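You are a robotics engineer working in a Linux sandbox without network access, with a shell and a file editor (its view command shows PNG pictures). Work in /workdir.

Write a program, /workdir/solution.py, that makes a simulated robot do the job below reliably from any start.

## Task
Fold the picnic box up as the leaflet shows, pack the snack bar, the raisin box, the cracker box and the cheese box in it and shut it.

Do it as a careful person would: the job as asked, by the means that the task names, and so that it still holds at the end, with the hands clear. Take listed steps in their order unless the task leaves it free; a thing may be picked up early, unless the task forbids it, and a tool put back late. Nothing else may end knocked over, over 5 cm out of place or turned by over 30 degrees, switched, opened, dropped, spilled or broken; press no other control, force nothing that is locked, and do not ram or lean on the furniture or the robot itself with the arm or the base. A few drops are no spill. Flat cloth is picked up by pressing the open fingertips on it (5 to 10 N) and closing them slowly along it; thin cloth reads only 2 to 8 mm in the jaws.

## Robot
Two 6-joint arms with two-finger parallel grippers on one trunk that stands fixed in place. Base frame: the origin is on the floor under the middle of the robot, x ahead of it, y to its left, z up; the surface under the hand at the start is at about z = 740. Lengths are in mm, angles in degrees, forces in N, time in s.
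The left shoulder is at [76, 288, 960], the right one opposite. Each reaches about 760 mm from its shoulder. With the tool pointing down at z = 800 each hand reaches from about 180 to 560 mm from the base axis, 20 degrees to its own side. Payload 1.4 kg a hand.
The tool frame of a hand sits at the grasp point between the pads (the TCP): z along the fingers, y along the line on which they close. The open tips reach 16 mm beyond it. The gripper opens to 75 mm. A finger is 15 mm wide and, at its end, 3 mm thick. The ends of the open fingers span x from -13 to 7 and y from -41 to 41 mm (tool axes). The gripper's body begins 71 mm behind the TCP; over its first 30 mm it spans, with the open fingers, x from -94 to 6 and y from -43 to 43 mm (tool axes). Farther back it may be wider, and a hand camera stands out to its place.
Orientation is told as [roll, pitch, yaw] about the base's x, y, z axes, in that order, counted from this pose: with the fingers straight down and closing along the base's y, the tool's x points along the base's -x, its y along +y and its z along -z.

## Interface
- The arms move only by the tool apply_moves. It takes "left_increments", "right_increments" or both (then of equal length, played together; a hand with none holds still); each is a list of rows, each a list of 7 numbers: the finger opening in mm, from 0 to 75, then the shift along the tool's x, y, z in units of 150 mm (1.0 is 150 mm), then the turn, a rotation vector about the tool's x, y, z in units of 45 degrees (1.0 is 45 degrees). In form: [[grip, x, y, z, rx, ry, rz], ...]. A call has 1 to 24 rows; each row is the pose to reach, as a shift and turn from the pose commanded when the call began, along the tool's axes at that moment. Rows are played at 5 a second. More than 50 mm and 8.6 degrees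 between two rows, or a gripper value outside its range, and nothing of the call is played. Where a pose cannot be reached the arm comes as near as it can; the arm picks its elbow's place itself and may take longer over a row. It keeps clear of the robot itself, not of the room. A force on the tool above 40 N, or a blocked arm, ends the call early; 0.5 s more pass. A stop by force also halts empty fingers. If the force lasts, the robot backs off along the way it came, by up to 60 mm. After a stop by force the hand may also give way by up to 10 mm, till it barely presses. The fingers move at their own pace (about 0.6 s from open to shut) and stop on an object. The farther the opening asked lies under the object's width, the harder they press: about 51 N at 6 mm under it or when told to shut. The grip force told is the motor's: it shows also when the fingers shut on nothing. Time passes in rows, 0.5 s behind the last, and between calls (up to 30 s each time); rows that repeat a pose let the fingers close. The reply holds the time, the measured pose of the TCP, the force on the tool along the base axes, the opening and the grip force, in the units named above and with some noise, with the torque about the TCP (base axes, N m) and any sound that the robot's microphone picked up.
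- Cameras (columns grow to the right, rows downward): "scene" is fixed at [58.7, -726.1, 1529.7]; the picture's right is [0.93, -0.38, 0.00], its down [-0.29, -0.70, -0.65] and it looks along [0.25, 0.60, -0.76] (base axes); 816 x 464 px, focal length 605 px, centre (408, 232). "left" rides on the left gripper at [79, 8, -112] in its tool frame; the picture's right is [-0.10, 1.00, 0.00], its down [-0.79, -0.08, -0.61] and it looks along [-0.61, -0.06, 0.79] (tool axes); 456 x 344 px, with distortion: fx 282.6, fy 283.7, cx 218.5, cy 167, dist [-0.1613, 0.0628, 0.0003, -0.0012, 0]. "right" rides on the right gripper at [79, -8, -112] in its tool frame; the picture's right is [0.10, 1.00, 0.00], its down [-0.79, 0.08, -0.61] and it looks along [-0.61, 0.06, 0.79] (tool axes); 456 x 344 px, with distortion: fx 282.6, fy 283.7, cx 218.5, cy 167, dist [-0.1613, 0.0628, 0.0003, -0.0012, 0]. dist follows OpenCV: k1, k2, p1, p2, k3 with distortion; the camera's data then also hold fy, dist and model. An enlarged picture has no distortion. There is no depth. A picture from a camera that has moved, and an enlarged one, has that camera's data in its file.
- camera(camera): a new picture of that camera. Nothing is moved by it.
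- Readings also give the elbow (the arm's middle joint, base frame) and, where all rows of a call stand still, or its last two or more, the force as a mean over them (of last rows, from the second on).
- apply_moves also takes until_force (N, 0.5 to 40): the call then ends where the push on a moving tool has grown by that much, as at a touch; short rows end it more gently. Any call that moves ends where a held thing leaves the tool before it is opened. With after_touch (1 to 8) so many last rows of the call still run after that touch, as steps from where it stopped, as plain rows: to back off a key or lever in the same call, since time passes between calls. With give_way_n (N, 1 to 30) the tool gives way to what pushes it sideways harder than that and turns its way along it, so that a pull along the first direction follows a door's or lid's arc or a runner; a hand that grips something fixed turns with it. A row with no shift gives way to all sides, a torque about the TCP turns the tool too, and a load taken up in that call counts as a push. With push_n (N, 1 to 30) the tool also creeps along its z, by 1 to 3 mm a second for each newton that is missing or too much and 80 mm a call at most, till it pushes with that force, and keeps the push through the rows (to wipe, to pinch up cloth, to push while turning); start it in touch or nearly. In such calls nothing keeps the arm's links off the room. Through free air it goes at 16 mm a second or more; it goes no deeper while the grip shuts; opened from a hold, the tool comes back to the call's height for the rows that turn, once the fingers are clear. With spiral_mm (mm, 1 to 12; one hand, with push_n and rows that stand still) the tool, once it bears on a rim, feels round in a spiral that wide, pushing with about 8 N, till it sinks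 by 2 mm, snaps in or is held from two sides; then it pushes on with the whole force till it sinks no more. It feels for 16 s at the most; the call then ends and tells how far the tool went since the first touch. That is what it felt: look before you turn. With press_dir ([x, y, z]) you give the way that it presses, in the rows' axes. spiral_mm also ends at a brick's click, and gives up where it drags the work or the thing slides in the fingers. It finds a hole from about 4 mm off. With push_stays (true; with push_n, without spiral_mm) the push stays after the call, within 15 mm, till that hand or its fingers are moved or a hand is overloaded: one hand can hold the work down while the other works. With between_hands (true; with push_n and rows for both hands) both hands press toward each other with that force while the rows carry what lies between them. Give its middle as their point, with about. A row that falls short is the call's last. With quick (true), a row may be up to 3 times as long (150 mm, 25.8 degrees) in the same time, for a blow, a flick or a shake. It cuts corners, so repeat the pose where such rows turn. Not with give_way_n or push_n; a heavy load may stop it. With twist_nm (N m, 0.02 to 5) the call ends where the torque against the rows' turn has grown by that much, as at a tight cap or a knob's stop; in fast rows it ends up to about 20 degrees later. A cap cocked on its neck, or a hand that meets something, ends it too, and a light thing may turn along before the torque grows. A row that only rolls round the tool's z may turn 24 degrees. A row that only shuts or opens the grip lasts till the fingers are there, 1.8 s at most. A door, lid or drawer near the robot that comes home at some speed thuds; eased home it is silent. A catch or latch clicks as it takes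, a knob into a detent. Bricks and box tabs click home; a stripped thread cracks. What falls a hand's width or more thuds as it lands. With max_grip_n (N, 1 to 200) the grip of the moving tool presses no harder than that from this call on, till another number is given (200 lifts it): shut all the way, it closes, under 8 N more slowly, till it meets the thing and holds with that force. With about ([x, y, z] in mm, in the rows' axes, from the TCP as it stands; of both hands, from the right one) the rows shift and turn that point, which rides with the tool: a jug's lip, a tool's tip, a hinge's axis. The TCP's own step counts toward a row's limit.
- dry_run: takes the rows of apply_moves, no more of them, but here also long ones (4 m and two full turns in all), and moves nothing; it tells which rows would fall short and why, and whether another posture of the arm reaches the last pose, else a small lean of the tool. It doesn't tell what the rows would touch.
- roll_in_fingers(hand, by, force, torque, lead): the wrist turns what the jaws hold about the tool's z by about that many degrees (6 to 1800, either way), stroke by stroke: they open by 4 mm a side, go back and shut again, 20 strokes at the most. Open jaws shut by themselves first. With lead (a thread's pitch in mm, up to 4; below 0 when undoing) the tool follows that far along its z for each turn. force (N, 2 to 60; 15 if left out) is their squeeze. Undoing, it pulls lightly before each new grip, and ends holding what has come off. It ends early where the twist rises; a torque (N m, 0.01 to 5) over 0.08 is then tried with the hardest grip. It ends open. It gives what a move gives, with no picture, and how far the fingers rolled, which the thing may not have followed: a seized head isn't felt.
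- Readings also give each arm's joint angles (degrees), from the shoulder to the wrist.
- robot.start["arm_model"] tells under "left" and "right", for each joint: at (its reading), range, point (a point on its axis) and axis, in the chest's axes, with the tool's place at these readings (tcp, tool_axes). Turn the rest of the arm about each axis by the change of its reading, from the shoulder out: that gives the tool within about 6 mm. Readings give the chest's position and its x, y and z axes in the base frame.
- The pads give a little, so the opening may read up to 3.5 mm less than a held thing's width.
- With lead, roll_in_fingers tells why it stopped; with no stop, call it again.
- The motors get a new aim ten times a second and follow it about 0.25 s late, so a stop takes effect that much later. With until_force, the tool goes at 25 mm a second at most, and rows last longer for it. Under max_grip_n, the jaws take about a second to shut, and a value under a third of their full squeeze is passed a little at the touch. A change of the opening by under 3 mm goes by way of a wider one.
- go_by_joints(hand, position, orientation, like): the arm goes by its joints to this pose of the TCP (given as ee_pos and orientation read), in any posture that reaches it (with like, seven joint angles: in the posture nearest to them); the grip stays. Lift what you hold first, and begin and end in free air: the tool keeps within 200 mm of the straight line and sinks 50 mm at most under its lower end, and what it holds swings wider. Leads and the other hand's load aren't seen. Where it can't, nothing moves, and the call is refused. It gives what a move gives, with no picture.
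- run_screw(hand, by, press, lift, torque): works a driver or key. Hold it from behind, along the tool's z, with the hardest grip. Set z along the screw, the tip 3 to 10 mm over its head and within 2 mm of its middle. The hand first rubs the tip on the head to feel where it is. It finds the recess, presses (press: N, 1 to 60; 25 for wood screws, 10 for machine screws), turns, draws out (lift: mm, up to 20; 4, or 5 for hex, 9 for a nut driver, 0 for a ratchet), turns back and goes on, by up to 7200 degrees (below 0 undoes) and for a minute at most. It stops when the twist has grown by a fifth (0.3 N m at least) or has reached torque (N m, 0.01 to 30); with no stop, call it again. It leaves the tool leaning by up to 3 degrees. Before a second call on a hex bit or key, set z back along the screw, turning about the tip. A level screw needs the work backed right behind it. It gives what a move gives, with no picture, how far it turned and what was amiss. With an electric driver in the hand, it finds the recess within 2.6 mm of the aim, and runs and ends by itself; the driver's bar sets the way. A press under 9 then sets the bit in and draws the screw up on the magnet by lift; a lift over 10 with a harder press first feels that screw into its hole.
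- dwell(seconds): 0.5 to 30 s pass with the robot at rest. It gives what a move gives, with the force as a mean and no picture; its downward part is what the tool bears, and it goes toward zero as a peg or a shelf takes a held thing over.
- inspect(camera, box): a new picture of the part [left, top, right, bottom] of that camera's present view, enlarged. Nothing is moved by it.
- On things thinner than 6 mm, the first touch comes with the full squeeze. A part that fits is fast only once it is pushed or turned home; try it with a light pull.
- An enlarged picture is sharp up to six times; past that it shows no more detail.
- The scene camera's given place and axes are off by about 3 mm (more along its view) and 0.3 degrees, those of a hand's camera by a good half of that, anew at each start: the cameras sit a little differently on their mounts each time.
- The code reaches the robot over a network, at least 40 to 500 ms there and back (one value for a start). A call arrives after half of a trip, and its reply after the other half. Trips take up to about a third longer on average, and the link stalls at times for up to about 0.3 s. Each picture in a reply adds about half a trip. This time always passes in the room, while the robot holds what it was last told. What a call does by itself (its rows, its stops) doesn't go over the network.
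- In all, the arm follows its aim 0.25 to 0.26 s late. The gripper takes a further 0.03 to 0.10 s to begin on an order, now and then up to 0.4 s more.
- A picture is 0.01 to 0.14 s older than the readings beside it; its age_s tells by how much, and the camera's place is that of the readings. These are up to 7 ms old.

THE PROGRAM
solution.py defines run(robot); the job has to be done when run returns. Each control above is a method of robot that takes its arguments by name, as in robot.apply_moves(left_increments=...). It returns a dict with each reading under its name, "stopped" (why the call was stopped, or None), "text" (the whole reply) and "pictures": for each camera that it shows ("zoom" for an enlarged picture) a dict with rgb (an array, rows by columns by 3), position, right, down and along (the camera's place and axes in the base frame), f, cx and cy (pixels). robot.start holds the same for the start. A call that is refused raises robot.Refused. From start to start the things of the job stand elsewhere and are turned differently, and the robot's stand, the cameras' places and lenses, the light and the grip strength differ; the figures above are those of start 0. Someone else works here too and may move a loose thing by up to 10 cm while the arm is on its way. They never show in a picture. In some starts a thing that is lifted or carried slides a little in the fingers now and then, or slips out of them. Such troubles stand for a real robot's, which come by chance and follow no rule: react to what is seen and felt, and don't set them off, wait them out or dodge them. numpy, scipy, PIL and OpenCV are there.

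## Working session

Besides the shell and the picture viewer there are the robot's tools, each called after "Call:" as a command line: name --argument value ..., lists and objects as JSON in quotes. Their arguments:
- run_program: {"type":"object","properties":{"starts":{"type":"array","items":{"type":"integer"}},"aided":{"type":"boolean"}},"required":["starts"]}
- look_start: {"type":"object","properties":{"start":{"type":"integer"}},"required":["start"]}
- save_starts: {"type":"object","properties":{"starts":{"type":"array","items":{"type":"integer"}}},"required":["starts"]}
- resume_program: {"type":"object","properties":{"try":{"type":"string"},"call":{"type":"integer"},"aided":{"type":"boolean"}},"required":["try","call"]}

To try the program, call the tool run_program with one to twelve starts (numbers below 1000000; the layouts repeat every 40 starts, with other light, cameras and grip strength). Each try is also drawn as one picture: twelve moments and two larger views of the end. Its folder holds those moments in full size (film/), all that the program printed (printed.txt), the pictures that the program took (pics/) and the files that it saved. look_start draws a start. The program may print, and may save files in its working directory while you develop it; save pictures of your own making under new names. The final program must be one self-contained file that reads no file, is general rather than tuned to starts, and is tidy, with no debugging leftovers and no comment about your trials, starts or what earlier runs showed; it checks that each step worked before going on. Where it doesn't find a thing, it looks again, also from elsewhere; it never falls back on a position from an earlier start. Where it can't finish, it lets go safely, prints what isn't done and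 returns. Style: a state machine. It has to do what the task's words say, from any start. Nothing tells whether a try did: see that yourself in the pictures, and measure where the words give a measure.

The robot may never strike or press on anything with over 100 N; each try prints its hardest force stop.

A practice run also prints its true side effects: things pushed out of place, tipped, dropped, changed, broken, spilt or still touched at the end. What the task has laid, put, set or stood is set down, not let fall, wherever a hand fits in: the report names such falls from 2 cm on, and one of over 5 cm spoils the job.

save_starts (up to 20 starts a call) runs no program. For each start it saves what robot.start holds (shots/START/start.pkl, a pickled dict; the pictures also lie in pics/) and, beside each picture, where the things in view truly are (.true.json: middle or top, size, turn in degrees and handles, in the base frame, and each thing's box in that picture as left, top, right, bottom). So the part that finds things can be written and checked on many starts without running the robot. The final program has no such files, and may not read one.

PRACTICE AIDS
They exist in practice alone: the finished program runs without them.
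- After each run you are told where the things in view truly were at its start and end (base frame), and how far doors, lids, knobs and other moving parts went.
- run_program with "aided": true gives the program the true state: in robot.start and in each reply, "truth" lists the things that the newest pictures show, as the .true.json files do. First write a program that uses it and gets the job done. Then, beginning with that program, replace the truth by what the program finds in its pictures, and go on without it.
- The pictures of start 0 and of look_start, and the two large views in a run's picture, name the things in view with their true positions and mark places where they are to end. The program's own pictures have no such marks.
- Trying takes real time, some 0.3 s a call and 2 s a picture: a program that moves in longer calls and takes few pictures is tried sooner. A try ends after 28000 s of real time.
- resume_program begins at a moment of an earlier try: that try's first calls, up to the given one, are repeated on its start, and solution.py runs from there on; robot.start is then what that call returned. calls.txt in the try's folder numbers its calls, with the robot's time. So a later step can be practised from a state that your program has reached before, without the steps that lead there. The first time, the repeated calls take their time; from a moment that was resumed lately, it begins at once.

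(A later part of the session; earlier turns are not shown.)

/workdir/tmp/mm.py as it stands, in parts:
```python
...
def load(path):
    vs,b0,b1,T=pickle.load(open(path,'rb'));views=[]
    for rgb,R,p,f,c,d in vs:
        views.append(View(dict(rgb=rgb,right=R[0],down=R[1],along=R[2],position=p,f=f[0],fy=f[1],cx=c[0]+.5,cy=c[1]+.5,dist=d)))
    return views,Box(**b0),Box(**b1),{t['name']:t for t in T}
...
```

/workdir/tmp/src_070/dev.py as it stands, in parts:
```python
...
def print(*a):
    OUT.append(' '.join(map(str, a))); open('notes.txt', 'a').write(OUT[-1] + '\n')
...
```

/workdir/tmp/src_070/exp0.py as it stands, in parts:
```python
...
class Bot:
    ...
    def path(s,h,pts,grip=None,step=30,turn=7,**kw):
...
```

```bash
cd /workdir && cat tmp/jump.py; python3 tmp/jump.py 069 | cut -c1-400; python3 tmp/jump.py 066 | cut -c1-400; cat src/snack.py
```

```text
import pickle,sys,glob,numpy as np
for d in sorted(glob.glob(f'/workdir/runs/{sys.argv[1]}_start*')):
    L=pickle.load(open(d+'/log.pkl','rb'));last={};out=[]
    for n,name,r,q in L:
        for t in r.get('truth',[]):
            if t['name'] in('snack bar','cheese box','cracker box','raisin box','picnic box'):
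                c=np.array(t['centre']);k=t['name']
                if k in last and np.linalg.norm(c-last[k][0])>8:
                    near=min(np.linalg.norm(np.array(r[h+'_ee_pos'])-c) for h in('left','right'))
                    if near>(90 if k!='picnic box' else 230) and n-last[k][1]<=3 or t.get('tilt',0)>20: out.append(f"{n}:{k[:4]} {last[k][0].round().astype(int).tolist()}->{c.round().astype(int).tolist()} t{t.get('tilt')}")
                last[k]=(c,n)
    print(d[-7:],*out[:6])
start40
start44
start46
start47
start48
start50
start51 332:snac [373, 19, 753]->[362, 24, 753] t0 332:rais [423, 80, 771]->[414, 85, 771] t0 332:crac [428, 24, 771]->[418, 28, 771] t0 332:chee [435, -26, 768]->[424, -22, 768] t0
start52
start54
start55
start56
start58
_start1
start13 288:snac [384, -5, 754]->[386, -5, 762] t5
start17
start19
_start2
start21
start24
_start3
_start5 283:snac [373, -6, 753]->[375, -3, 762] t5
_start9


SNACKS = {"snack bar": (125, 34, 21), "cheese box": (46, 20, 50), "cracker box": (52, 22, 56), "raisin box": (42, 19, 56)}
UNKNOWN = 0.125


class Snack:
    """A snack as a block: its middle, its turn, its length, width and height as it lies, and the level under it."""

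    def __init__(self, name, x, y, yaw, size=None, level=TABLE):
        self.name, self.x, self.y, self.yaw, self.level = name, x, y, yaw, level
        self.size = vec(*(SNACKS[name] if size is None else size))
        self.parked = self.packed = False

    def put(self, x, y, yaw, level=TABLE):
        return Snack(self.name, x, y, yaw, self.size, level)

    def points(self, local):
        return local @ rot(EZ, self.yaw).T + vec(self.x, self.y, self.level + self.size[2] / 2)

    def balls(self):
        radius = self.size.min() / 2
        grid = np.meshgrid(*[np.linspace(radius - half, half - radius, int(np.ceil(half / radius * 1.5 - 0.5))) for half in self.size / 2])
        centres = self.points(np.column_stack([g.ravel() for g in grid]))
        return np.c_[centres, np.full(len(centres), radius + 2)]

    def width(self, turn):
        """Its width between fingers that point along this turn from its length."""
        return self.size[1 - round(turn / 90) % 2]

    def grasp(self, turn, lean, near, grip):
        """The fingers astride it, with the wrist leaning toward this turn from its length and nearer to that end by so much."""
        heading = rot(EZ, self.yaw + turn) @ EX
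        R = axes(-cos(lean) * EZ - sin(lean) * heading, heading)
        pads = vec(self.x, self.y, self.level + max(15.5, self.size[2] - 22)) + near * heading
        return Pose(pads - 4 * R[:, 2], R, min(75.0, self.width(turn) + grip))

    def corners(self, grow=0.0):
        """The corners of its hull; the bar's wrapper is flat at both ends, and a carton's edges are blunt."""
        cuts = ((13, 0, 0), (0, 1, 9)) if self.name == "snack bar" else ((2, 0, 0), (0, 2, 0), (0, 0, 2))
        signs = np.array([(x, y, z) for x in (-1, 1) for y in (-1, 1) for z in (-1, 1)])
        return self.points(np.vstack([signs * (self.size / 2 - cut + grow) for cut in cuts]))


def colours(view):
    """Which pixels have the colour of each snack, which that of the bare table, and which are bright."""
    px, seen = view.project(np.array([(x, y, TABLE) for x in range(200, 760, 16) for y in range(-600, 600, 16)]))
    px = px[seen & (sample(view.table, px) > 0)]
    warm, light = (np.median(sample(image, px)) if len(px) > 10 else plain for image, plain in ((view.warm, -0.25), (view.light, 90)))
    return {"raisin box": (view.green < -0.48) & (view.warm > 0.4) & (view.green + 0.5 * view.warm < -0.05),
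            "cheese box": (view.green > 0.24) & (view.green + view.warm > 0.24),
            "cracker box": (view.warm < warm - 0.24) & (view.light > 22),
            "snack bar": (view.warm > 0.55) & (view.green > -0.38) & (view.green < 0),
            "table": (view.table > 0) & (np.abs(view.warm - warm) < 0.14) & (view.light < 1.3 * light),
            "bright": view.light > 0.75 * light}


def hull_mask(view, points, shape, origin=0.0, scale=1.0):
    mask = np.zeros(shape, np.uint8)
    px = (view.project(points)[0] - origin + 0.5) * scale - 0.5
    cv2.fillConvexPoly(mask, cv2.convexHull(np.round(np.clip(px, -2000, 3000) * 8).astype(np.int32)), 1, shift=3)
    return mask


def snack_evidence(view, name, box):
    """Which pixels have the snack's colour, and for each pixel how much speaks for its showing the snack."""
    covered = cv2.dilate(box_mask(view, box), np.ones((9, 9), np.uint8)) > 0
    kinds = colours(view)
    own = kinds[name] & ~(covered & (name == "snack bar"))
    evidence = np.where(kinds["bright"], 0.5, UNKNOWN).astype(np.float32)
    evidence[view.card > 0] = 0.3
    evidence[(view.card > 0) & covered] = -0.6
    evidence[kinds["table"] | kinds["raisin box"] | kinds["cheese box"] | kinds["cracker box"]] = -1
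    evidence[own] = 1
    return own, evidence


def match_snack(views, evidence, snack, sizes, yaws, reach, step):
    """Of these sizes and turns, and the places within reach, the snack that covers most evidence."""
    steps = np.arange(-reach, reach + 0.1, step)
    shifts = np.array([(x, y, 0) for x in steps for y in steps])
    centre, crops, found = snack.points(np.zeros((1, 3))), [], []
    for view, image in zip(views, evidence):
        middle = view.project(centre)[0][0]
        scale = np.linalg.norm(centre - view.p) / view.f[0] / max(step / 2, 0.6)
        moved = (view.project(centre + shifts)[0] - middle) * scale
        half, margin = int(0.8 * np.linalg.norm(snack.size) / max(step / 2, 0.6)), min(int(np.abs(moved).max()) + 2, 80)
        origin = middle - (half + margin) / scale
        warp = np.c_[np.eye(2) * scale, -origin * scale]
        crops.append((cv2.warpAffine(image, warp, (2 * (half + margin) + 1,) * 2), middle - half / scale, scale, moved + margin, half))
    for size in sizes:
        for yaw in yaws:
            trial, score = Snack(snack.name, snack.x, snack.y, yaw, size, snack.level), 0
            for view, (crop, origin, scale, moved, half) in zip(views, crops):
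                mask = hull_mask(view, trial.corners(), (2 * half + 1,) * 2, origin + 0.5 - 0.5 / scale, scale)
                score = score + sample(cv2.matchTemplate(crop, mask.astype(np.float32), cv2.TM_CCORR), moved[None])[0]
            found.append((score.max(), trial.put(*(centre[0] + shifts[score.argmax()])[:2], yaw, snack.level)))
    return max(found, key=lambda pair: pair[0])[1]


def snack_quality(view, own, evidence, snack):
    """How well a picture bears a snack out, from 0 to 1."""
    inside, near, around = (hull_mask(view, snack.corners(grow), own.shape) > 0 for grow in (-1.5, 4, 12))
    ring = around & ~near
    if view.project(snack.corners(-3))[1].mean() < 0.5 or inside.sum() < 30 or own[inside].mean() < (0.4 if snack.name == "snack bar" else 0.04):
        return 0.0
    return min(1 - 2 * (evidence[inside] < 0).mean() - (evidence[inside] == UNKNOWN).mean() * 0.6, 0.3 + (evidence[ring] < 0).mean() - 3 * own[ring].mean())


def fit_snack(views, seen, snack, sizes, turn, reach):
    """The snack of one of these sizes that best fits the pictures, within this turn and reach, and how well it does."""
    shown = [i for i, view in enumerate(views) if view.project(snack.points(np.zeros((1, 3))))[1][0]]
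    if not shown:
        return 0.0, snack
    showing, evidence, fits = [views[i] for i in shown], [seen[i][1] for i in shown], []
    for size in sizes:
        fit = match_snack(showing, evidence, snack, [size], snack.yaw + np.arange(-turn, turn + 1, 12.0), reach, 4)
        for fine in ((12, 6, 2), (5, 3, 1)):
            fit = match_snack(showing, evidence, fit, [size], fit.yaw + np.linspace(-fine[0], fine[0], 9), *fine[1:])
        fits.append((sum(image[hull_mask(view, fit.corners(), image.shape) > 0].sum() for view, image in zip(showing, evidence)), fit))
    snack = fits[-1][1] if fits[-1][0] > 1.12 * fits[0][0] else fits[0][1]
    return max(snack_quality(views[i], *seen[i], snack) for i in shown), snack


def find_snack(views, name, box, near=None):
    """The snack as it best fits the pictures, or None; with near, only close to that one."""
    seen, places, found = [snack_evidence(view, name, box) for view in views], [], []
    if near:
        quality, snack = fit_snack(views, seen, near, [near.size], 12, 12)
        if quality > 0.7:
            return snack
        found.append((quality, snack))
    for view, (own, _) in zip(views, seen):
        stats, centres = cv2.connectedComponentsWithStats(cv2.morphologyEx(own.astype(np.uint8), cv2.MORPH_CLOSE, np.ones((7, 7), np.uint8)))[2:]
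        for area, place in zip(stats[1:, 4], view.on_level(centres, TABLE + 0.65 * SNACKS[name][2])[1:]):
            area = area * (np.linalg.norm(place - view.p) / view.f[0]) ** 2
            if (place - view.p) @ view.R[2] > 0 and 120 < place[0] < 860 and abs(place[1]) < 680 and (1500 if name == "snack bar" else 150) < area < 12000:
                places.append((area, *place[:2]))
    if near:
        places = [place for place in places if np.hypot(place[1] - near.x, place[2] - near.y) < 150]
    length, width, height = SNACKS[name]
    sizes = [(length, width, height)] + [(height, length, width)] * (name != "snack bar")
    while places and len(found) < 7:
        snack = Snack(name, *max(places)[1:], 0)
        places = [place for place in places if np.hypot(place[1] - snack.x, place[2] - snack.y) > 35]
        quality, snack = fit_snack(views, seen, snack, sizes, 84, 36)
        found.append((quality - 0.1 * bool(near), snack))
    quality, snack = max(found, key=lambda pair: pair[0], default=(0, None))
    return snack if quality > (0.3 if near else 0.55) else None
```

```bash
cd /workdir && cat > tmp/jump2.py <<'E'
import pickle,sys,glob,numpy as np
for run in sys.argv[1:]:
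  for d in sorted(glob.glob(f'/workdir/runs/{run}_start*')):
    L=pickle.load(open(d+'/log.pkl','rb'));last={};out=[];path=[]
    for n,name,r,q in L:
        if 'left_ee_pos' in r: path.append((n,np.array([r[h+'_ee_pos'] for h in('left','right')])))
        for t in r.get('truth',[]):
            if t['name'] in('snack bar','cheese box','cracker box','raisin box','picnic box'):
                c=np.array(t['centre']);k=t['name']
                if k in last and np.linalg.norm(c-last[k][0])>8:
                    near=min([np.linalg.norm(p-x,axis=1).min() for m,p in path if m>=last[k][1] for x in(c,last[k][0])] or [999])
                    if near>(45 if k!='picnic box' else 170): out.append(f"{last[k][1]}-{n}:{k[:4]} {last[k][0].round().astype(int).tolist()}->{c.round().astype(int).tolist()} t{t.get('tilt')} near{near:.0f}")
                last[k]=(c,n)
    out=[o for o in out]
    if out: print(d[-11:],*out[:4])
E
python3 tmp/jump2.py 066 069 070 | cut -c1-330; grep -h -i "someone\|moved by\|slid \b\|disturb" runs/0{66,69,70}_start*/printed.txt runs/0{66,69,70}_start*/*.txt 2>/dev/null | grep -v " slid tip" | head; ls runs/070_start60 | grep -v "^snap\|^m[0-9]\|^z[0-9]\|^s[0-9]"
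```

```text
066_start13 109-110:picn [430, 2, 754]->[430, 3, 742] t0 near177 134-135:picn [432, 1, 742]->[408, 3, 742] t0 near185 287-288:snac [384, -5, 754]->[386, -5, 762] t5 near200
066_start17 94-95:picn [337, 39, 742]->[358, 48, 748] t5 near171 103-104:picn [425, -5, 754]->[424, -5, 741] t0 near180 128-129:picn [427, -4, 742]->[405, -6, 743] t1 near182
066_start19 108-109:picn [429, -1, 756]->[429, -1, 742] t0 near178 133-134:picn [433, 2, 742]->[405, 1, 742] t0 near177
/066_start2 93-94:picn [288, -43, 743]->[352, -47, 749] t5 near175 102-103:picn [428, 5, 752]->[428, 6, 742] t0 near179 127-128:picn [431, 4, 743]->[407, 5, 743] t1 near181
066_start21 94-95:picn [351, 42, 742]->[363, 50, 748] t4 near171 103-104:picn [441, 1, 754]->[441, 0, 741] t0 near183
066_start24 94-95:picn [431, 8, 750]->[431, 9, 741] t0 near176 119-120:picn [436, 7, 742]->[407, 9, 742] t0 near179
/066_start5 88-89:picn [339, -49, 743]->[359, -49, 748] t5 near171 97-98:picn [426, 3, 752]->[425, 4, 741] t0 near180 122-123:picn [429, 1, 742]->[403, 3, 742] t0 near179 282-283:snac [373, -6, 753]->[375, -3, 762] t5 near207
/066_start9 107-108:picn [430, 5, 754]->[430, 6, 742] t0 near180 133-134:picn [435, 3, 742]->[407, 7, 742] t1 near181
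069_start44 105-106:picn [435, 3, 754]->[434, 3, 741] t0 near182 130-131:picn [437, 1, 742]->[413, 3, 742] t0 near181
069_start46 113-114:picn [426, 5, 754]->[427, 6, 741] t0 near180 138-139:picn [430, 6, 742]->[402, 8, 744] t1 near174
069_start47 109-110:picn [427, 4, 755]->[427, 5, 742] t0 near179 134-135:picn [430, 3, 742]->[405, 3, 742] t0 near174
069_start48 100-101:picn [342, -38, 742]->[357, -47, 748] t4 near173 109-110:picn [426, 4, 753]->[426, 5, 741] t0 near182 134-135:picn [429, 3, 742]->[402, 5, 742] t0 near182
069_start50 103-104:picn [349, 38, 742]->[353, 52, 748] t4 near172 112-113:picn [423, 0, 755]->[422, 0, 742] t0 near185 137-138:picn [426, 0, 742]->[402, -1, 743] t1 near173
069_start51 102-103:picn [301, -42, 743]->[354, -46, 749] t5 near172 111-112:picn [428, 3, 755]->[427, 5, 741] t0 near180 136-137:picn [430, 2, 742]->[405, 6, 742] t0 near179 331-332:snac [373, 19, 753]->[362, 24, 753] t0 near128
069_start52 108-109:picn [434, -3, 754]->[434, -4, 741] t0 near176 134-135:picn [438, -1, 742]->[411, -3, 743] t1 near174
069_start54 106-107:picn [428, 6, 753]->[428, 7, 741] t0 near179 132-133:picn [432, 4, 744]->[408, 4, 743] t1 near182
069_start55 96-97:picn [335, 42, 742]->[352, 49, 749] t5 near172 105-106:picn [426, -2, 752]->[425, -3, 741] t0 near180 130-131:picn [430, -1, 742]->[401, -3, 742] t0 near180
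069_start56 167-168:picn [350, -45, 742]->[357, -52, 749] t5 near176 176-177:picn [457, -11, 774]->[457, -7, 741] t0 near188 208-209:picn [445, -1, 742]->[405, 2, 743] t1 near179
069_start58 105-106:picn [432, -6, 750]->[432, -6, 741] t0 near179 130-131:picn [435, -4, 742]->[406, -6, 742] t1 near186
070_start60 97-98:picn [346, -43, 742]->[357, -51, 748] t4 near175 106-107:picn [426, 2, 750]->[427, 2, 741] t0 near184 131-132:picn [431, 0, 742]->[400, 2, 742] t1 near180
070_start62 116-117:picn [435, -2, 753]->[435, -2, 742] t0 near182 141-142:picn [439, 0, 742]->[405, -3, 743] t1 near182
070_start63 88-89:picn [325, 47, 743]->[363, 50, 747] t4 near171 97-98:picn [438, 0, 753]->[438, -1, 741] t0 near180 123-124:picn [441, 0, 742]->[405, -2, 742] t0 near179
070_start65 92-93:picn [346, 45, 742]->[357, 49, 749] t5 near175 101-102:picn [433, -1, 751]->[432, -2, 741] t0 near185 126-127:picn [435, 0, 742]->[404, -1, 742] t0 near176
070_start67 104-105:picn [350, -48, 743]->[359, -50, 750] t5 near172 113-114:picn [426, 4, 753]->[425, 4, 741] t0 near179 138-139:picn [429, 3, 742]->[396, 5, 743] t1 near182
070_start68 96-97:picn [296, -46, 743]->[353, -49, 749] t5 near175 105-106:picn [428, 1, 751]->[428, 2, 741] t0 near182 130-131:picn [431, -1, 742]->[399, 2, 743] t1 near178
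070_start69 95-96:picn [285, 43, 742]->[356, 48, 748] t5 near172 104-105:picn [431, -1, 750]->[431, -1, 741] t0 near179 129-130:picn [435, 1, 742]->[405, 0, 743] t0 near181 249-250:snac [379, -3, 753]->[385, 5, 753] t0 near119
070_start70 121-122:picn [348, -39, 742]->[361, -49, 748] t4 near172 130-131:picn [437, 0, 754]->[437, 0, 742] t0 near183 155-156:picn [441, -2, 742]->[404, 3, 743] t1 near182
070_start71 105-106:picn [427, 4, 752]->[427, 5, 741] t0 near177 131-132:picn [430, 3, 742]->[402, 4, 742] t0 near178
070_start72 110-111:picn [325, -48, 742]->[363, -52, 749] t5 near174 119-120:picn [435, 0, 751]->[435, 0, 741] t0 near179 144-145:picn [437, -2, 742]->[406, -1, 742] t0 near178
070_start73 179-180:picn [433, -1, 753]->[433, -2, 742] t0 near178 204-205:picn [438, 1, 742]->[410, 3, 741] t0 near172
calls.txt
film
film.png
log.pkl
notes.txt
pics
printed.txt
solution.py
```

```bash
cd /workdir; ls; wc -l src/*; cat src/job.py
```

```text
mk.py
pics
runs
shots
solution.py
src
start0
tmp
    95 src/base.py
    98 src/dev.py
    26 src/e1.py
     9 src/exp.py
    52 src/exp0.py
    50 src/geo.py
   141 src/hand.py
   249 src/job.py
   120 src/model.py
   187 src/rig.py
   735 src/skills.py
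   149 src/snack.py
   233 src/view.py
  2144 total


State = namedtuple("State", "aim folds guesses", defaults=[(), ()])
HINGE = ((0,), (45,), (85,))
ROLLED = ((0, 0, 0), (45, 0, 0), (52, 39, 68), (90, 90, 90))
STATES = {
    "survey": State("find the blank"),
    "clear_table": State("move the snacks out of the way"),
    "back_wall": State("fold up the back wall", ("back", "left back ear", "right back ear"), HINGE),
    "front_wall": State("fold up the front wall", ("front", "left front ear", "right front ear", "back"), HINGE),
    "left_ears": State("fold in the left ears", ("left front ear", "left back ear", "front")),
    "right_ears": State("fold in the right ears", ("right front ear", "right back ear", "front")),
    "right_side": State("roll over the right side wall", ("right outer", "right top", "right inner", "front"), ROLLED),
    "left_side": State("roll over the left side wall", ("left outer", "left top", "left inner"), ROLLED),
    "pack": State("pack the snacks", ("lid",)),
    "right_wing": State("fold in the lid's right wing", ("lid", "right wing", "tuck")),
    "left_wing": State("fold in the lid's left wing", ("lid", "left wing", "tuck")),
    "tuck_flap": State("fold the tuck flap", ("lid", "tuck")),
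    "lower_lid": State("lower the lid", ("lid", "tuck"), HINGE),
    "shut_lid": State("shut the lid", ("lid", "tuck"), HINGE),
}


class Job(Folding):
    """The state machine. Each state is a method that checks its work and returns the name of the next state.

    After a setback the hands let go, the state's folds are looked at anew, and the state goes on from what it finds."""

    PATIENCE = 5
    setbacks = 0

    def run(self, state="survey"):
        while state != "done":
            try:
                if self.setbacks:
                    self.recover(state)
                state = getattr(self, state)()
                self.setbacks = 0
            except Trouble as trouble:
                self.setbacks += 1
                self.note("trouble")
                print("Trying to %s: %s." % (STATES[state].aim, trouble))
                if self.setbacks > self.PATIENCE:
                    self.give_up(state)
                    return
        print("The box is folded, packed and shut.")

    def back_off(self):
        """Set down what is carried, let go of the card, and get both hands clear of the box."""
        if self.carried:
            self.put_back(self.worker)
        for hand in (self.worker, self.other(self.worker)):
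            with suppress(Trouble):
                if self.rim and self.rim.hand is hand:
                    self.leave_rim()
                else:
                    self.set_grip(hand, min(75, self.opening(hand) + 24) if self.holds(hand) else hand.grip, max_grip_n=200)
                    clear = drawn_back(hand.pose(), 45)
                    self.move({hand: [clear, shifted(clear, 25 * EZ)]}, 12)
        self.travel({hand: self.rest_pose(hand) for hand in self.hands})

    def recover(self, state):
        self.back_off()
        if state != "survey":
            self.locate(*STATES[state].folds, guesses=STATES[state].guesses, views=[self.look(None)])

    def give_up(self, state):
        with suppress(Trouble):
            self.back_off()
        states = list(STATES)
        print("Not done: %s." % "; ".join(STATES[name].aim for name in states[states.index(state):]))

    def survey(self):
        self.box = None
        self.travel({hand: self.rest_pose(hand, 75.0) for hand in self.hands})
        scene = self.look(None)
        self.box = fit_box([scene], search_box([scene], Box(360, 0, 0), 200, 42))[0]
        self.learn_errors()
        return "clear_table"

    def clear_table(self):
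        """Move the next snack to the side of the table."""
        self.find_snacks()
        for snack in sorted(self.snacks.values(), key=lambda snack: snack.x):
            if np.abs(snack.balls()[:, 1]).min() < 425 and not snack.parked:
                self.park(snack)
                return "clear_table"
        self.locate()
        return "back_wall"

    def back_wall(self):
        if self.box.folds["back"] > 76:
            return "front_wall"
        self.worker = hand = self.hands[int(self.box.yaw < 0)]
        helper, s, flat = self.other(hand), hand.side, self.box.folds["back"] < FLAT
        if flat:
            places = ((0, 140, 0), (45, 140, 0), (-30, 140, 10), (100, 135, 0), (-40, 120, 25), (170, 110, 0))
            self.slide((np.clip(self.box.x + 15, 300, 345), -40 * s, 18 * s), places, 18)
            self.pry(hand, 1, (0, 30, 60, 20, 0))
        self.pinch_ear(hand, 1)
        if flat:
            self.twist(hand, 1, ((40, 46, 0), (62, 30, 0)), push=3)
            self.let_go(helper)
        self.travel({helper: self.rest_pose(helper)})
        self.twist(hand, 1, ((84, 5, 13, 362, -47 * s, 17 * s), (96, -6, 13, 370, -50 * s, 16 * s), (120, -25, 0, 395, -62 * s, 20 * s),
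                             (135, -32, 0, 410, -70 * s, 22 * s), (148, -38, 0)))
        self.thumb_back_wall(hand, helper)
        self.twist(hand, 1, ((110, -17, 2, 428, -25 * s, 22 * s), (90, -14, 6, 440, 0, 22 * s)))
        self.leave_ear(hand)
        self.box.folds[helper.name + " back ear"] = -15
        self.locate(*STATES["back_wall"].folds)
        require(self.box.folds["back"] > 76, "it does not stay up")
        return "front_wall"

    def front_wall(self):
        if self.box.folds["front"] > 62:
            return "left_ears"
        self.worker = hand = self.hands[int(self.box.yaw > 0)]
        helper = self.other(hand)
        if self.box.folds["front"] < FLAT:
            self.slide((435, 0, -20 * hand.side), ((0, 140, 0), (-25, 140, 0), (-25, 140, 12), (-40, 140, 20)), 26)
        self.pry(hand, -1, (12, 60, 0, 30, 14))
        self.pinch_ear(hand, -1)
        self.twist(hand, -1, ((40, 36, 0), (90, -4, 0), (115, -17, 0), (130, -22, 0)), push=3)
        self.wait(4)
        self.twist(hand, -1, ((76, -6, 0),))
        self.let_go(helper)
        self.travel({helper: self.rest_pose(helper)})
        self.twist(hand, -1, ((76, -6, 3, *WORKPLACE),))
        self.leave_ear(hand)
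        self.locate(*STATES["front_wall"].folds)
        require(self.box.folds["front"] > 62, "it does not stay up")
        return "left_ears"

    def fold_ears(self, hand):
        self.centre()
        self.worker, ears = hand, {end: wall_and_ear(hand, end)[1] for end in (-1, 1)}
        out = [end for end, ear in ears.items() if self.box.folds[ear] < EAR_IN or self.setbacks]
        for end in out:
            self.fold_ear(hand, end)
        if out:
            self.glance(hand, *ears.values())
            require(all(self.box.folds[ear] == EAR_IN for ear in ears.values()), "an ear does not stay in")

    def left_ears(self):
        self.fold_ears(self.hands[0])
        return "right_ears"

    def right_ears(self):
        self.fold_ears(self.hands[1])
        return "right_side"

    def fold_side(self, hand):
        self.centre()
        self.worker, outer, middle = hand, hand.name + " outer", 104.7 * hand.side
        if self.box.folds[outer] < 20:
            self.fold_ears(hand)
            self.scoop_side(hand)
        if self.box.folds[outer] < 80:
            if self.box.folds[self.other(hand).name + " outer"] < 80:
                self.nudge_back_wall(hand)
            self.glance(hand, outer, "back")
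            require(self.box.folds[outer] >= 20, "it does not come off the table")
            require(self.box.folds["back"] > 80, "the back wall leans back too far")
            self.roll_wall(hand)
            middle = self.seat_tabs(hand)
        self.box.folds.update({hand.name + name: 90 for name in (" outer", " top", " inner", " front ear", " back ear")}, back=86)
        self.press_top(hand, middle)
        self.follow_rim()
        self.rim = self.rim._replace(rest=88)
        self.leave_rim()
        self.locate(outer, "back")
        require(self.box.folds[outer] >= 80, "it springs open")

    def right_side(self):
        self.fold_side(self.hands[1])
        return "left_side"

    def left_side(self):
        self.fold_side(self.hands[0])
        return "pack"

    def pack(self):
        """Set the next snack in the box: the bar along the front wall, the cartons in a row behind it."""
        self.centre()
        self.find_snacks()
        loose = {name: snack for name, snack in self.snacks.items() if not (snack.packed or self.box.contains(snack))}
        first, second = sorted(("cheese box", "cracker box"), key=lambda name: loose[name].x if name in loose else 0)
        for name, u, v, turn, lean in (("snack bar", -27, 0, 90, 8), (first, 24, 0, 0, 40), (second, 24, -52, 0, 40), ("raisin box", 24, 52, 0, 40)):
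            if name in loose:
                self.stow(loose[name], u, v * (0.82 if loose[name].size[1] > 40 else 1), turn, lean)
                return "pack"
        self.locate("back", "lid")
        return "right_wing"

    def close_wing(self, hand):
        self.centre()
        self.worker, wing = hand, hand.name + " wing"
        if self.box.folds[wing] < 60:
            self.fold_wing(hand)
            self.locate(wing, "lid")
            require(self.box.folds[wing] >= 60, "it does not stay in")

    def right_wing(self):
        self.close_wing(self.hands[1])
        return "left_wing"

    def left_wing(self):
        self.close_wing(self.hands[0])
        return "tuck_flap"

    def tuck_flap(self):
        self.centre()
        helper, hand = self.hands
        self.worker = hand
        if self.box.folds["tuck"] < 38:
            self.take_tuck(hand, self.rest_pose(helper))
            self.move({hand: [self.tuck_pose(hand, -a / 25, a, down=5) for a in (*range(10, 91, 10), 95)]})
            self.wait(3)
            self.note("tuck creased")
            self.move({hand: [self.tuck_pose(hand, 0, a, down=3) for a in (80, 65)]})
            self.leave_tuck(hand, 52)
            self.locate("tuck", "lid")
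            require(self.box.folds["tuck"] >= 38, "it does not stay folded")
        return "lower_lid"

    def lower_lid(self):
        helper, hand = self.hands
        self.worker = hand
        if self.box.folds["lid"] < 22:
            self.travel({helper: self.rest_pose(helper)})
            self.crease_lid(hand)
            self.locate("lid", "tuck")
            require(self.box.folds["lid"] >= 22, "it springs back")
        return "shut_lid"

    def shut_lid(self):
        stop, hand = self.hands
        self.worker = hand
        if min(self.box.folds["lid"], self.box.folds["tuck"]) < 80:
            self.back_up(hand, stop)
            self.tuck_in(hand, stop)
            self.locate("lid", "tuck")
            require(min(self.box.folds["lid"], self.box.folds["tuck"]) >= 80, "it does not stay shut")
        return "done"


def run(robot):
    Job(robot).run()
```

```bash
cd /workdir; sed -n 1,380p src/skills.py
```

```text
Rim = namedtuple("Rim", "hand v rest")


def tool_axes(box, side, out, front=0.0, camera=180.0):
    """Tool axes for a hand whose wrist leans outward and toward the box's front by these angles.

    The camera lies toward the front at 180 degrees and outward at 90."""
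    up = box.way(-np.tan(np.radians(front)), side * np.tan(np.radians(out)), 1)
    return axes(-up, box.way(cos(camera), side * sin(camera), 0))


def tip_at(point, R, grip=0.0, finger=None):
    """The pose that puts the fingers' end at a point; with a direction for finger, the end of the finger on that side."""
    across = 0.0 if finger is None else np.sign(R[:, 1] @ finger) * grip / 2
    return Pose(point - R @ vec(-1.5, across, 16), R, grip)


def tip_of(pose):
    return pose.p + pose.R @ vec(-1.5, 0, 16)


def shifted(pose, shift):
    return pose._replace(p=pose.p + shift)


def drawn_back(pose, distance):
    return shifted(pose, -distance * pose.R[:, 2])


def pushing(pose, force=np.zeros(3)):
    return pose._replace(push=force)


def bulge(R, normal, height):
    """How far the shut fingers stand out beyond their tip along a normal, up to this height above the tip."""
    corners = np.array([(x, y, 0) for x in (5.5, -5.5) for y in (-3, 3)]) @ R.T
    edges = np.array([(x, y, -1) for x in (0, -1) for y in (-0.15, 0.15)]) @ R.T
    return (np.vstack([corners, corners + edges * height / edges[:, 2:]]) @ normal).max()


def wall_and_ear(hand, end):
    """The names of the back wall (end 1) or the front wall (end -1), and of its ear on this hand's side."""
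    wall = "back" if end > 0 else "front"
    return wall, "%s %s ear" % (hand.name, wall)


def ear_axes(box, side, end, angle, fold):
    """For an ear of the back wall (end 1) or front wall (end -1): the ways up its hinge, out to its end, and of its folding."""
    radial, normal = box.way(end * cos(angle), 0, sin(angle)), box.way(-end * sin(angle), 0, cos(angle))
    outward = box.way(0, side, 0)
    return radial, cos(fold) * outward + sin(fold) * normal, cos(fold) * normal - sin(fold) * outward


def square(turn):
    return 90 * round(turn / 90)


def blend(x, table):
    """The row of a table for this value of its first column."""
    table = np.array(table, float)
    return [np.interp(x, table[:, 0], column) for column in table.T[1:]]


class Looking(Rig):
    """Finds the box and the snacks."""

    def view_pose(self, hand, x, y, out, front, camera, distance):
        """A pose from which the hand's camera looks at a point of the table."""
        R = tool_axes(Box(0, 0, 0), hand.side, out, front, camera)
        eye = vec(x, y, TABLE) - distance * R @ vec(-0.37, 0, 0.93)
        return Pose(eye - R @ hand.eye, R, 75.0)

    def lookout(self, hand):
        """A pose from which the hand's camera sees its side of the box."""
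        poses = [self.view_pose(hand, self.box.x + u, self.box.y + hand.side * v, 15, front, 100, 300)
                 for u, v, front in ((-30, 110, 0), (-50, 130, 8), (-50, 150, 18), (-20, 200, 0))]
        return max(poses, key=lambda pose: min(45, *self.room(hand, self.reach(hand, pose, 999), 75)[1:3] - (0, 10)))

    def measure(self, views, *folds):
        """Bring the box's pose and these folds up to date from pictures; an ear that is folded in shows no outline to be fitted."""
        box = search_folds(views, fit_box(views, self.box)[0], folds) if folds else self.box
        box, count = fit_box(views, box, [name for name in folds if box.folds[name] != EAR_IN])
        self.note("measure", count, folds, views=views, box=box)
        require(count >= 20 and misfit(views, box) < 0.15, "the box is not as it should be")
        self.box = box

    def glance(self, hand, *folds):
        """Look at the box from one side, while the other hand holds it."""
        self.travel({hand: self.lookout(hand)})
        self.measure([self.look(hand)], *folds)

    def locate(self, *folds, guesses=(), views=()):
        """Look for the box from both sides. Guesses are other angles that its folds may have."""
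        self.travel({hand: self.lookout(hand) for hand in self.hands})
        views = [self.look(hand) for hand in self.hands] + list(views)
        boxes = [self.box] + [self.box.folded(dict(zip(folds, angles))) for angles in guesses]
        boxes = [search_folds(views, search_box(views, box, 130, 36), folds) for box in boxes]
        self.box = max(boxes, key=lambda box: sum(agreement(view, box) for view in views))
        self.measure(views, *folds)

    def learn_errors(self):
        """Look at the flat blank from several postures, and learn the errors of both arms and all cameras from it."""
        scene = self.look(None, False)
        sightings = [(None, None, scene, place_camera(scene, self.box, vec(15, 15, 15, 2, 2, 2)))]
        for view in ((0, 90, 12, 0, 90, 330), (-60, 130, 20, 25, 110, 275), (10, 160, 5, 0, 140, 290),
                     (110, 130, 20, 0, 180, 260), (70, 110, 42, 0, 180, 295), (150, 120, 15, 30, 170, 280)):
            goals = {}
            for hand in self.hands:
                for away in (0, 40, -40, 80, -80, 120, 160, 200, 240):
                    pose = self.view_pose(hand, self.box.x + view[0] + away, self.box.y + hand.side * view[1], *view[2:])
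                    q = self.reach(hand, pose, 8)
                    if q is not None and (self.room(hand, q, 75)[[0, 2, 5]] > (75, 50, 28)).all():
                        goals[hand] = pose
                        break
            if goals:
                self.travel(goals)
                self.wait(0.5)
            for hand in goals:
                seen = self.look(hand, False)
                sightings.append((hand, hand.reading_of(seen), seen, place_camera(seen, self.box, vec(15, 15, 15, 5, 5, 5))))
        sightings = [(*sighting[:3], *sighting[3]) for sighting in sightings if sighting[3]]
        require(len(sightings) >= 8, "the blank is not seen well enough")
        self.box, self.scene_error, errors = calibrate(sightings, self.hands, self.box)
        good = Counter(sighting[0] for sighting, error in zip(sightings, errors) if error < 5)
        self.note("calibrated", len(sightings), errors)
        require(all(good[hand] >= 4 for hand in self.hands), "the pictures of the blank disagree")

    def find_snacks(self):
        """Look over both sides of the table, from more and more places, till the place of every snack is known."""
        views = []
        for k, view in enumerate(((490, 250, 5, 8, 90, 470), (490, 440, -12, 8, 90, 450), (600, 200, 0, 10, 180, 400),
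                                  (330, 330, 0, -12, 180, 380), (480, 120, 25, 10, 90, 470))):
            missing = [name for name in SNACKS if name not in self.snacks]
            if not missing:
                return
            self.travel({hand: self.view_pose(hand, view[0], hand.side * view[1], *view[2:]) for hand in self.hands})
            views += [self.look(hand) for hand in self.hands + [None] * (k == 2)]
            if k:
                found = {name: find_snack(views, name, self.box) for name in missing}
                self.note("scan", k, found=found, views=views)
                self.snacks.update({name: snack for name, snack in found.items() if snack})
        for name in SNACKS:
            require(name in self.snacks, "the %s is not to be seen" % name)


class Carrying(Looking):
    """Picks the snacks up and sets them down."""

    carried = None

    def ease(self, hand, pose):
        """The least of the margins that the arm has in this pose, in mm or degrees; below zero it won't do."""
        q = self.reach(hand, pose, 2)
        if q is None:
            return -99
        balls, room = hand.balls(q, pose.grip), self.room(hand, q, pose.grip)
        body, fingers = balls[6:33], balls[33:]
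        return min((body[:, 2] - body[:, 3]).min() - TABLE - 12, card_gaps(body, self.box).min() - 10, card_gaps(fingers, self.box).min() + 12,
                   room[2] - 42, room[4] - 1, np.minimum(q - hand.arm.lo, hand.arm.hi - q).min() - 2, room[5] / 5)

    def choose_grasp(self, snack, goals, turns, leans, shares):
        """How well a snack can be taken to one of these goals, and the hand, the grasp and the goal that suit best."""
        hand = self.hands[int(snack.y < 0)]
        grasps = [(abs(turn - square(turn)) / 4 + snack.width(turn) / 15 + leans.index(lean) / 2 + 12 * abs(share),
                   turn, lean, share * snack.width(turn + 90)) for turn in turns for lean in leans for share in shares if snack.width(turn) < 58]
        best = (-60, hand, None, None)
        del self.snacks[snack.name]
        for cost, turn, lean, near in sorted(grasps):
            if 20 - cost <= best[0]:
                break
            take = min(12, self.ease(hand, snack.grasp(turn, lean, near, 32))) - cost
            for rank, goal in enumerate(goals):
                if take + 8 - rank / 10 <= best[0]:
                    break
                score = take + min(8, self.ease(hand, goal.grasp(square(turn), lean, near, 10))) - rank / 10
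                if score > best[0]:
                    best = (score, hand, (turn, lean, near), goal)
        self.snacks[snack.name] = snack
        return best

    def pick(self, hand, snack, grasp):
        """Take a last close look at a snack and lift it."""
        name, self.worker = snack.name, hand
        require(grasp, "the %s is out of reach" % name)
        pose = snack.grasp(*grasp[:2], max(0.0, grasp[2]), 75)
        self.travel({hand: shifted(drawn_back(pose, 26 + 0.45 * snack.width(grasp[0] + 90)), 26 * EZ)})
        self.true_up(hand)
        del self.snacks[name]
        view = self.look(hand)
        seen = find_snack([view], name, self.box, snack)
        self.note("close", found={name: seen}, views=[view])
        require(seen, "the %s is gone" % name)
        seen.yaw = snack.yaw + (seen.yaw - snack.yaw + 90) % 180 - 90
        if np.hypot(seen.x - snack.x, seen.y - snack.y) > 18 or abs(seen.yaw - snack.yaw) > 20 or seen.size[2] != snack.size[2]:
            self.snacks[name] = seen
            raise Trouble("the %s is not where it was" % name)
        pose = seen.grasp(*grasp, 32)
        self.move({hand: [shifted(drawn_back(pose, 36), 16 * EZ), drawn_back(pose, 20), pose]}, 11)
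        self.set_grip(hand, 0, max_grip_n=6 if name == "snack bar" else 14)
        held = seen.put(seen.x, seen.y, seen.yaw + grasp[0] - square(grasp[0]), seen.level)
        self.carried, hand.load = (held, grasp), np.c_[(held.balls()[:, :3] - pose.p) @ pose.R, held.balls()[:, 3]]
        self.move({hand: [shifted(pose._replace(grip=0), 26 * EZ)]}, 13)
        self.note("picked", name, grasp, self.opening(hand))
        require(-4.5 < self.opening(hand) - seen.width(grasp[0]) < 4, "the %s is not well in the fingers" % name)

    def place(self, hand, goal, height):
        """Come over the goal at this height, and set the carried snack down on it."""
        turn, lean, near = self.carried[1]
        pose = goal.grasp(square(turn), lean, near, 12)
        shut = pose._replace(grip=0)
        self.travel({hand: shifted(shut, height * EZ)})
        self.true_up(hand)
        self.move({hand: [shifted(shut, z * EZ) for z in (10, 4, -1)]}, 14)
        self.note("placed", self.opening(hand))
        require(self.opening(hand) > 12, "the %s has slipped from the fingers" % goal.name)
        self.set_grip(hand, pose.grip, max_grip_n=200)
        self.carried, hand.load, self.snacks[goal.name] = None, hand.load[:0], goal
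        self.move({hand: [shifted(pose, (height + 30) * EZ)]}, 16)

    def put_back(self, hand):
        """Set the carried snack down where it was taken, if it is still in the fingers."""
        with suppress(Trouble):
            if self.opening(hand) > 12:
                self.move({hand: [shifted(hand.pose(), 30 * EZ)]}, 15)
                self.place(hand, self.carried[0], 26)
        self.carried, hand.load = None, hand.load[:0]

    def park(self, snack):
        """Move a snack to the side of the table, and turn it so that it can be packed from there."""
        side = np.sign(snack.y)
        spots = [snack.put(x, side * 460, side * yaw + flip) for x in (500, 385, 440, 570, 320) for yaw in (15, -15, 45, -40) for flip in (0, 180)]
        others = [other.balls() for other in self.snacks.values() if other is not snack]
        spots = [spot for spot in spots if all(gap(spot.balls(), balls) > 40 for balls in others)]
        turns = [turn + skew for turn in (0, 90, 180, 270) for skew in (0, 20, -20)]
        score, hand, grasp, goal = self.choose_grasp(snack, spots, turns, (20, 35, 0, 47, -15, -28), (0, 0.25, -0.25))
        self.note("park", snack.name, score, grasp, goal and vec(goal.x, goal.y, goal.yaw))
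        self.pick(hand, snack, grasp)
        self.place(hand, goal, 26)
        goal.parked = True

    def stow(self, snack, u, v, turn, lean):
        """Set a snack down in the box at this place and turn, with the wrist leaning by so much."""
        def slot(yaw):
            return snack.put(*self.box.at(u, v, 0)[:2], yaw, TABLE + BOARD)

        slots = [slot(self.box.yaw + turn + flip) for flip in (0, 180)]
        score, hand, grasp, goal = self.choose_grasp(snack, slots, (0, 180, 20, -20, 160, 200), (lean,), (0.15 * (turn == 0),))
        self.note("pack", snack.name, score, grasp)
        if score < 0 and not snack.parked:
            self.park(snack)
            return
        watcher, yaw = self.other(hand), self.box.yaw
        self.travel({watcher: self.view_pose(watcher, self.box.x - 20, self.box.y + watcher.side * 130, 30, 0, 100, 330)})
        self.pick(hand, snack, grasp)
        self.measure([self.look(watcher)])
        goal = slot(goal.yaw + self.box.yaw - yaw)
        self.place(hand, goal, 80)
        goal.packed = True


class Folding(Carrying):
    """Holds, moves and folds the box."""

    rim = None

    # ---- holding and sliding

    def hold_pose(self, hand, place, z, box=None):
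        """The fingertips over the card; a place is u, v, the opening, and the wrist's lean outward and to the front."""
        u, v, grip, out, front = place
        box = box or self.box
        R = tool_axes(box, hand.side, out, front, 90)
        return tip_at(box.at(u, hand.side * v, BOARD + z + abs(R[2, 1]) * grip / 2), R, grip)

    def fits(self, hand, pose, box=None):
        """Whether the arm can take this pose, with its wrist clear of the box."""
        q = self.reach(hand, pose)
        return q is not None and self.room(hand, q, pose.grip)[2] > 50 and card_gaps(hand.balls(q)[6:20], box or self.box).min() > 22

    def hold(self, hand, place, beside, force=25.0):
        """Press the box to the table with the fingertips, while the other hand goes to a pose beside it."""
        while place[4] > -10 and not self.fits(hand, self.hold_pose(hand, place, 0)):
            place = (*place[:4], place[4] - 5)
        self.travel({hand: self.hold_pose(hand, place, 14), self.other(hand): beside})
        self.true_up(hand)
        pose = self.hold_pose(hand, place, -1)
        self.move({hand: [pose, pushing(pose, -0.6 * force * EZ)]}, 4)
        self.move({hand: [pushing(pose, -np.clip(1.6 * force - self.force(hand)[2], 0, 1.4 * force) * EZ)]})

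    def let_go(self, *hands):
        poses = {hand: pushing(hand.pose()) for hand in hands}
        self.move({hand: [pose, shifted(pose, 18 * EZ)] for hand, pose in poses.items()}, 9)

    def touch(self, hand, pose):
        """Set the fingers on the table, which is where they should be in this pose, and learn their true height from it."""
        self.move({hand: [shifted(pose, -2 * EZ), pushing(shifted(pose, -2 * EZ), -9 * EZ)]}, 4)
        off = (self.force(hand)[2] - 9) / 2.5 - 2
        hand.errors[8] -= off
        hand.goal = shifted(hand.pose(), -off * EZ)
        self.note("touch", off)

    def slide(self, goal, places, near):
        """Slide the blank to a pose (x, y, yaw), with a fingertip of each hand pressed on one of these places (u, v, lean)."""
        def pose(hand, place, k, z):
            return self.hold_pose(hand, (*place[:2], 0, 10, place[2]), z, self.box.toward(goal, k))

        for slack in (1, 1, 1.3, 1.6, 2):
            if self.box.is_at(goal, near * slack):
                return
            chosen = {hand: next((p for p in places if all(self.fits(hand, pose(hand, p, k, 0), self.box.toward(goal, k)) for k in (0, 1))), None)
                      for hand in self.hands}
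            require(all(chosen.values()), "the box is out of reach")
            self.travel({hand: pose(hand, p, 0, 14) for hand, p in chosen.items()})
            self.move({hand: [pose(hand, p, 0, -1), pushing(pose(hand, p, 0, -1), -10 * EZ)] for hand, p in chosen.items()}, 4)
            pull = {hand: pose(hand, p, 1, 0).p - pose(hand, p, 0, 0).p for hand, p in chosen.items()}
            push = {hand: 11 * way / (np.linalg.norm(way) + 5) - np.clip(20 - 0.7 * self.force(hand)[2], 3, 14) * EZ for hand, way in pull.items()}
            self.move({hand: [pushing(pose(hand, p, k, -1), push[hand]) for k in np.linspace(0, 1, 5)] for hand, p in chosen.items()}, 7)
            self.note("slid")
            self.let_go(*self.hands)
            self.box = self.box.toward(goal, 1)
            self.locate()
        require(self.box.is_at(goal, 2 * near), "the box does not slide")

    def rim_pose(self, hand, angle, grip=0.0, lift=0.0, down=0.0):
        """The fingers astride the top of the front wall, with that wall at this angle."""
        radial, outward = self.box.way(-cos(angle), 0, sin(angle)), self.box.way(0, hand.side, 0)
        R = axes(-cos(28) * radial - sin(28) * outward, outward)
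        return pushing(tip_at(self.box.at(-66.5, hand.side * 58, BOARD / 2 + lift) + 38 * radial, R, grip), -down * EZ)

    def take_rim(self, hand, beside):
        """Hold the box by its front wall, while the other hand goes to a pose beside it."""
        if self.rim and self.rim.hand is hand:
            self.travel({self.other(hand): beside})
            return
        self.leave_rim()
        rest = self.box.folds["front"]
        pose = self.rim_pose(hand, rest, 36)
        self.travel({hand: drawn_back(pose, 48), self.other(hand): beside})
        self.true_up(hand)
        self.move({hand: [pose]}, 12)
        self.set_grip(hand, 0)
        require(self.holds(hand), "the front wall is not in the fingers")
        self.rim = Rim(hand, self.box.local(self.felt_tip(hand))[1], rest)
        self.box.folds["front"] = max(84, rest)
        self.move({hand: [self.rim_pose(hand, self.box.folds["front"], down=10)]})
        self.note("rim", self.opening(hand))

    def follow_rim(self):
        """Bring the box's pose up to date from the hand that holds its front wall."""
        hand = self.rim.hand
        require(self.holds(hand), "the front wall has slipped from the fingers")
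        across, u = self.felt_pose(hand).R[:, 1], self.box.local(tip_of(self.rim_pose(hand, self.box.folds["front"])))[0]
        across = across * np.sign(across @ self.box.way(1, 0, 0))
        self.box.yaw = np.degrees(np.arctan2(across[1], across[0]))
        self.box.x, self.box.y = (self.felt_tip(hand) - self.box.way(u, self.rim.v, 0))[:2]
        self.note("follow", vec(self.box.x, self.box.y, self.box.yaw))

    def leave_rim(self):
        if self.rim:
            (hand, _, rest), self.rim = self.rim, None
            self.box.folds["front"] = rest
            self.move({hand: [self.rim_pose(hand, rest)]})
            self.set_grip(hand, 30)
            self.move({hand: [drawn_back(self.rim_pose(hand, rest, 30), 48)]})

    def centre(self):
        """Carry the box by its front wall to where both hands can work on it, if it is not there."""
        if not self.box.is_at(WORKPLACE, 32):
            hand = self.hands[int(self.box.y < 0)]
            self.take_rim(hand, self.rest_pose(self.other(hand)))
            start, path = self.box, []
            for share, lift in ((0, 6), (0.5, 6), (1, 6), (1, 0)):
                self.box = start.toward(WORKPLACE, share)
                path.append(self.rim_pose(hand, self.rim.rest, lift=lift))
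            self.move({hand: path}, 10, 3)
            self.leave_rim()
            self.locate("front")
```

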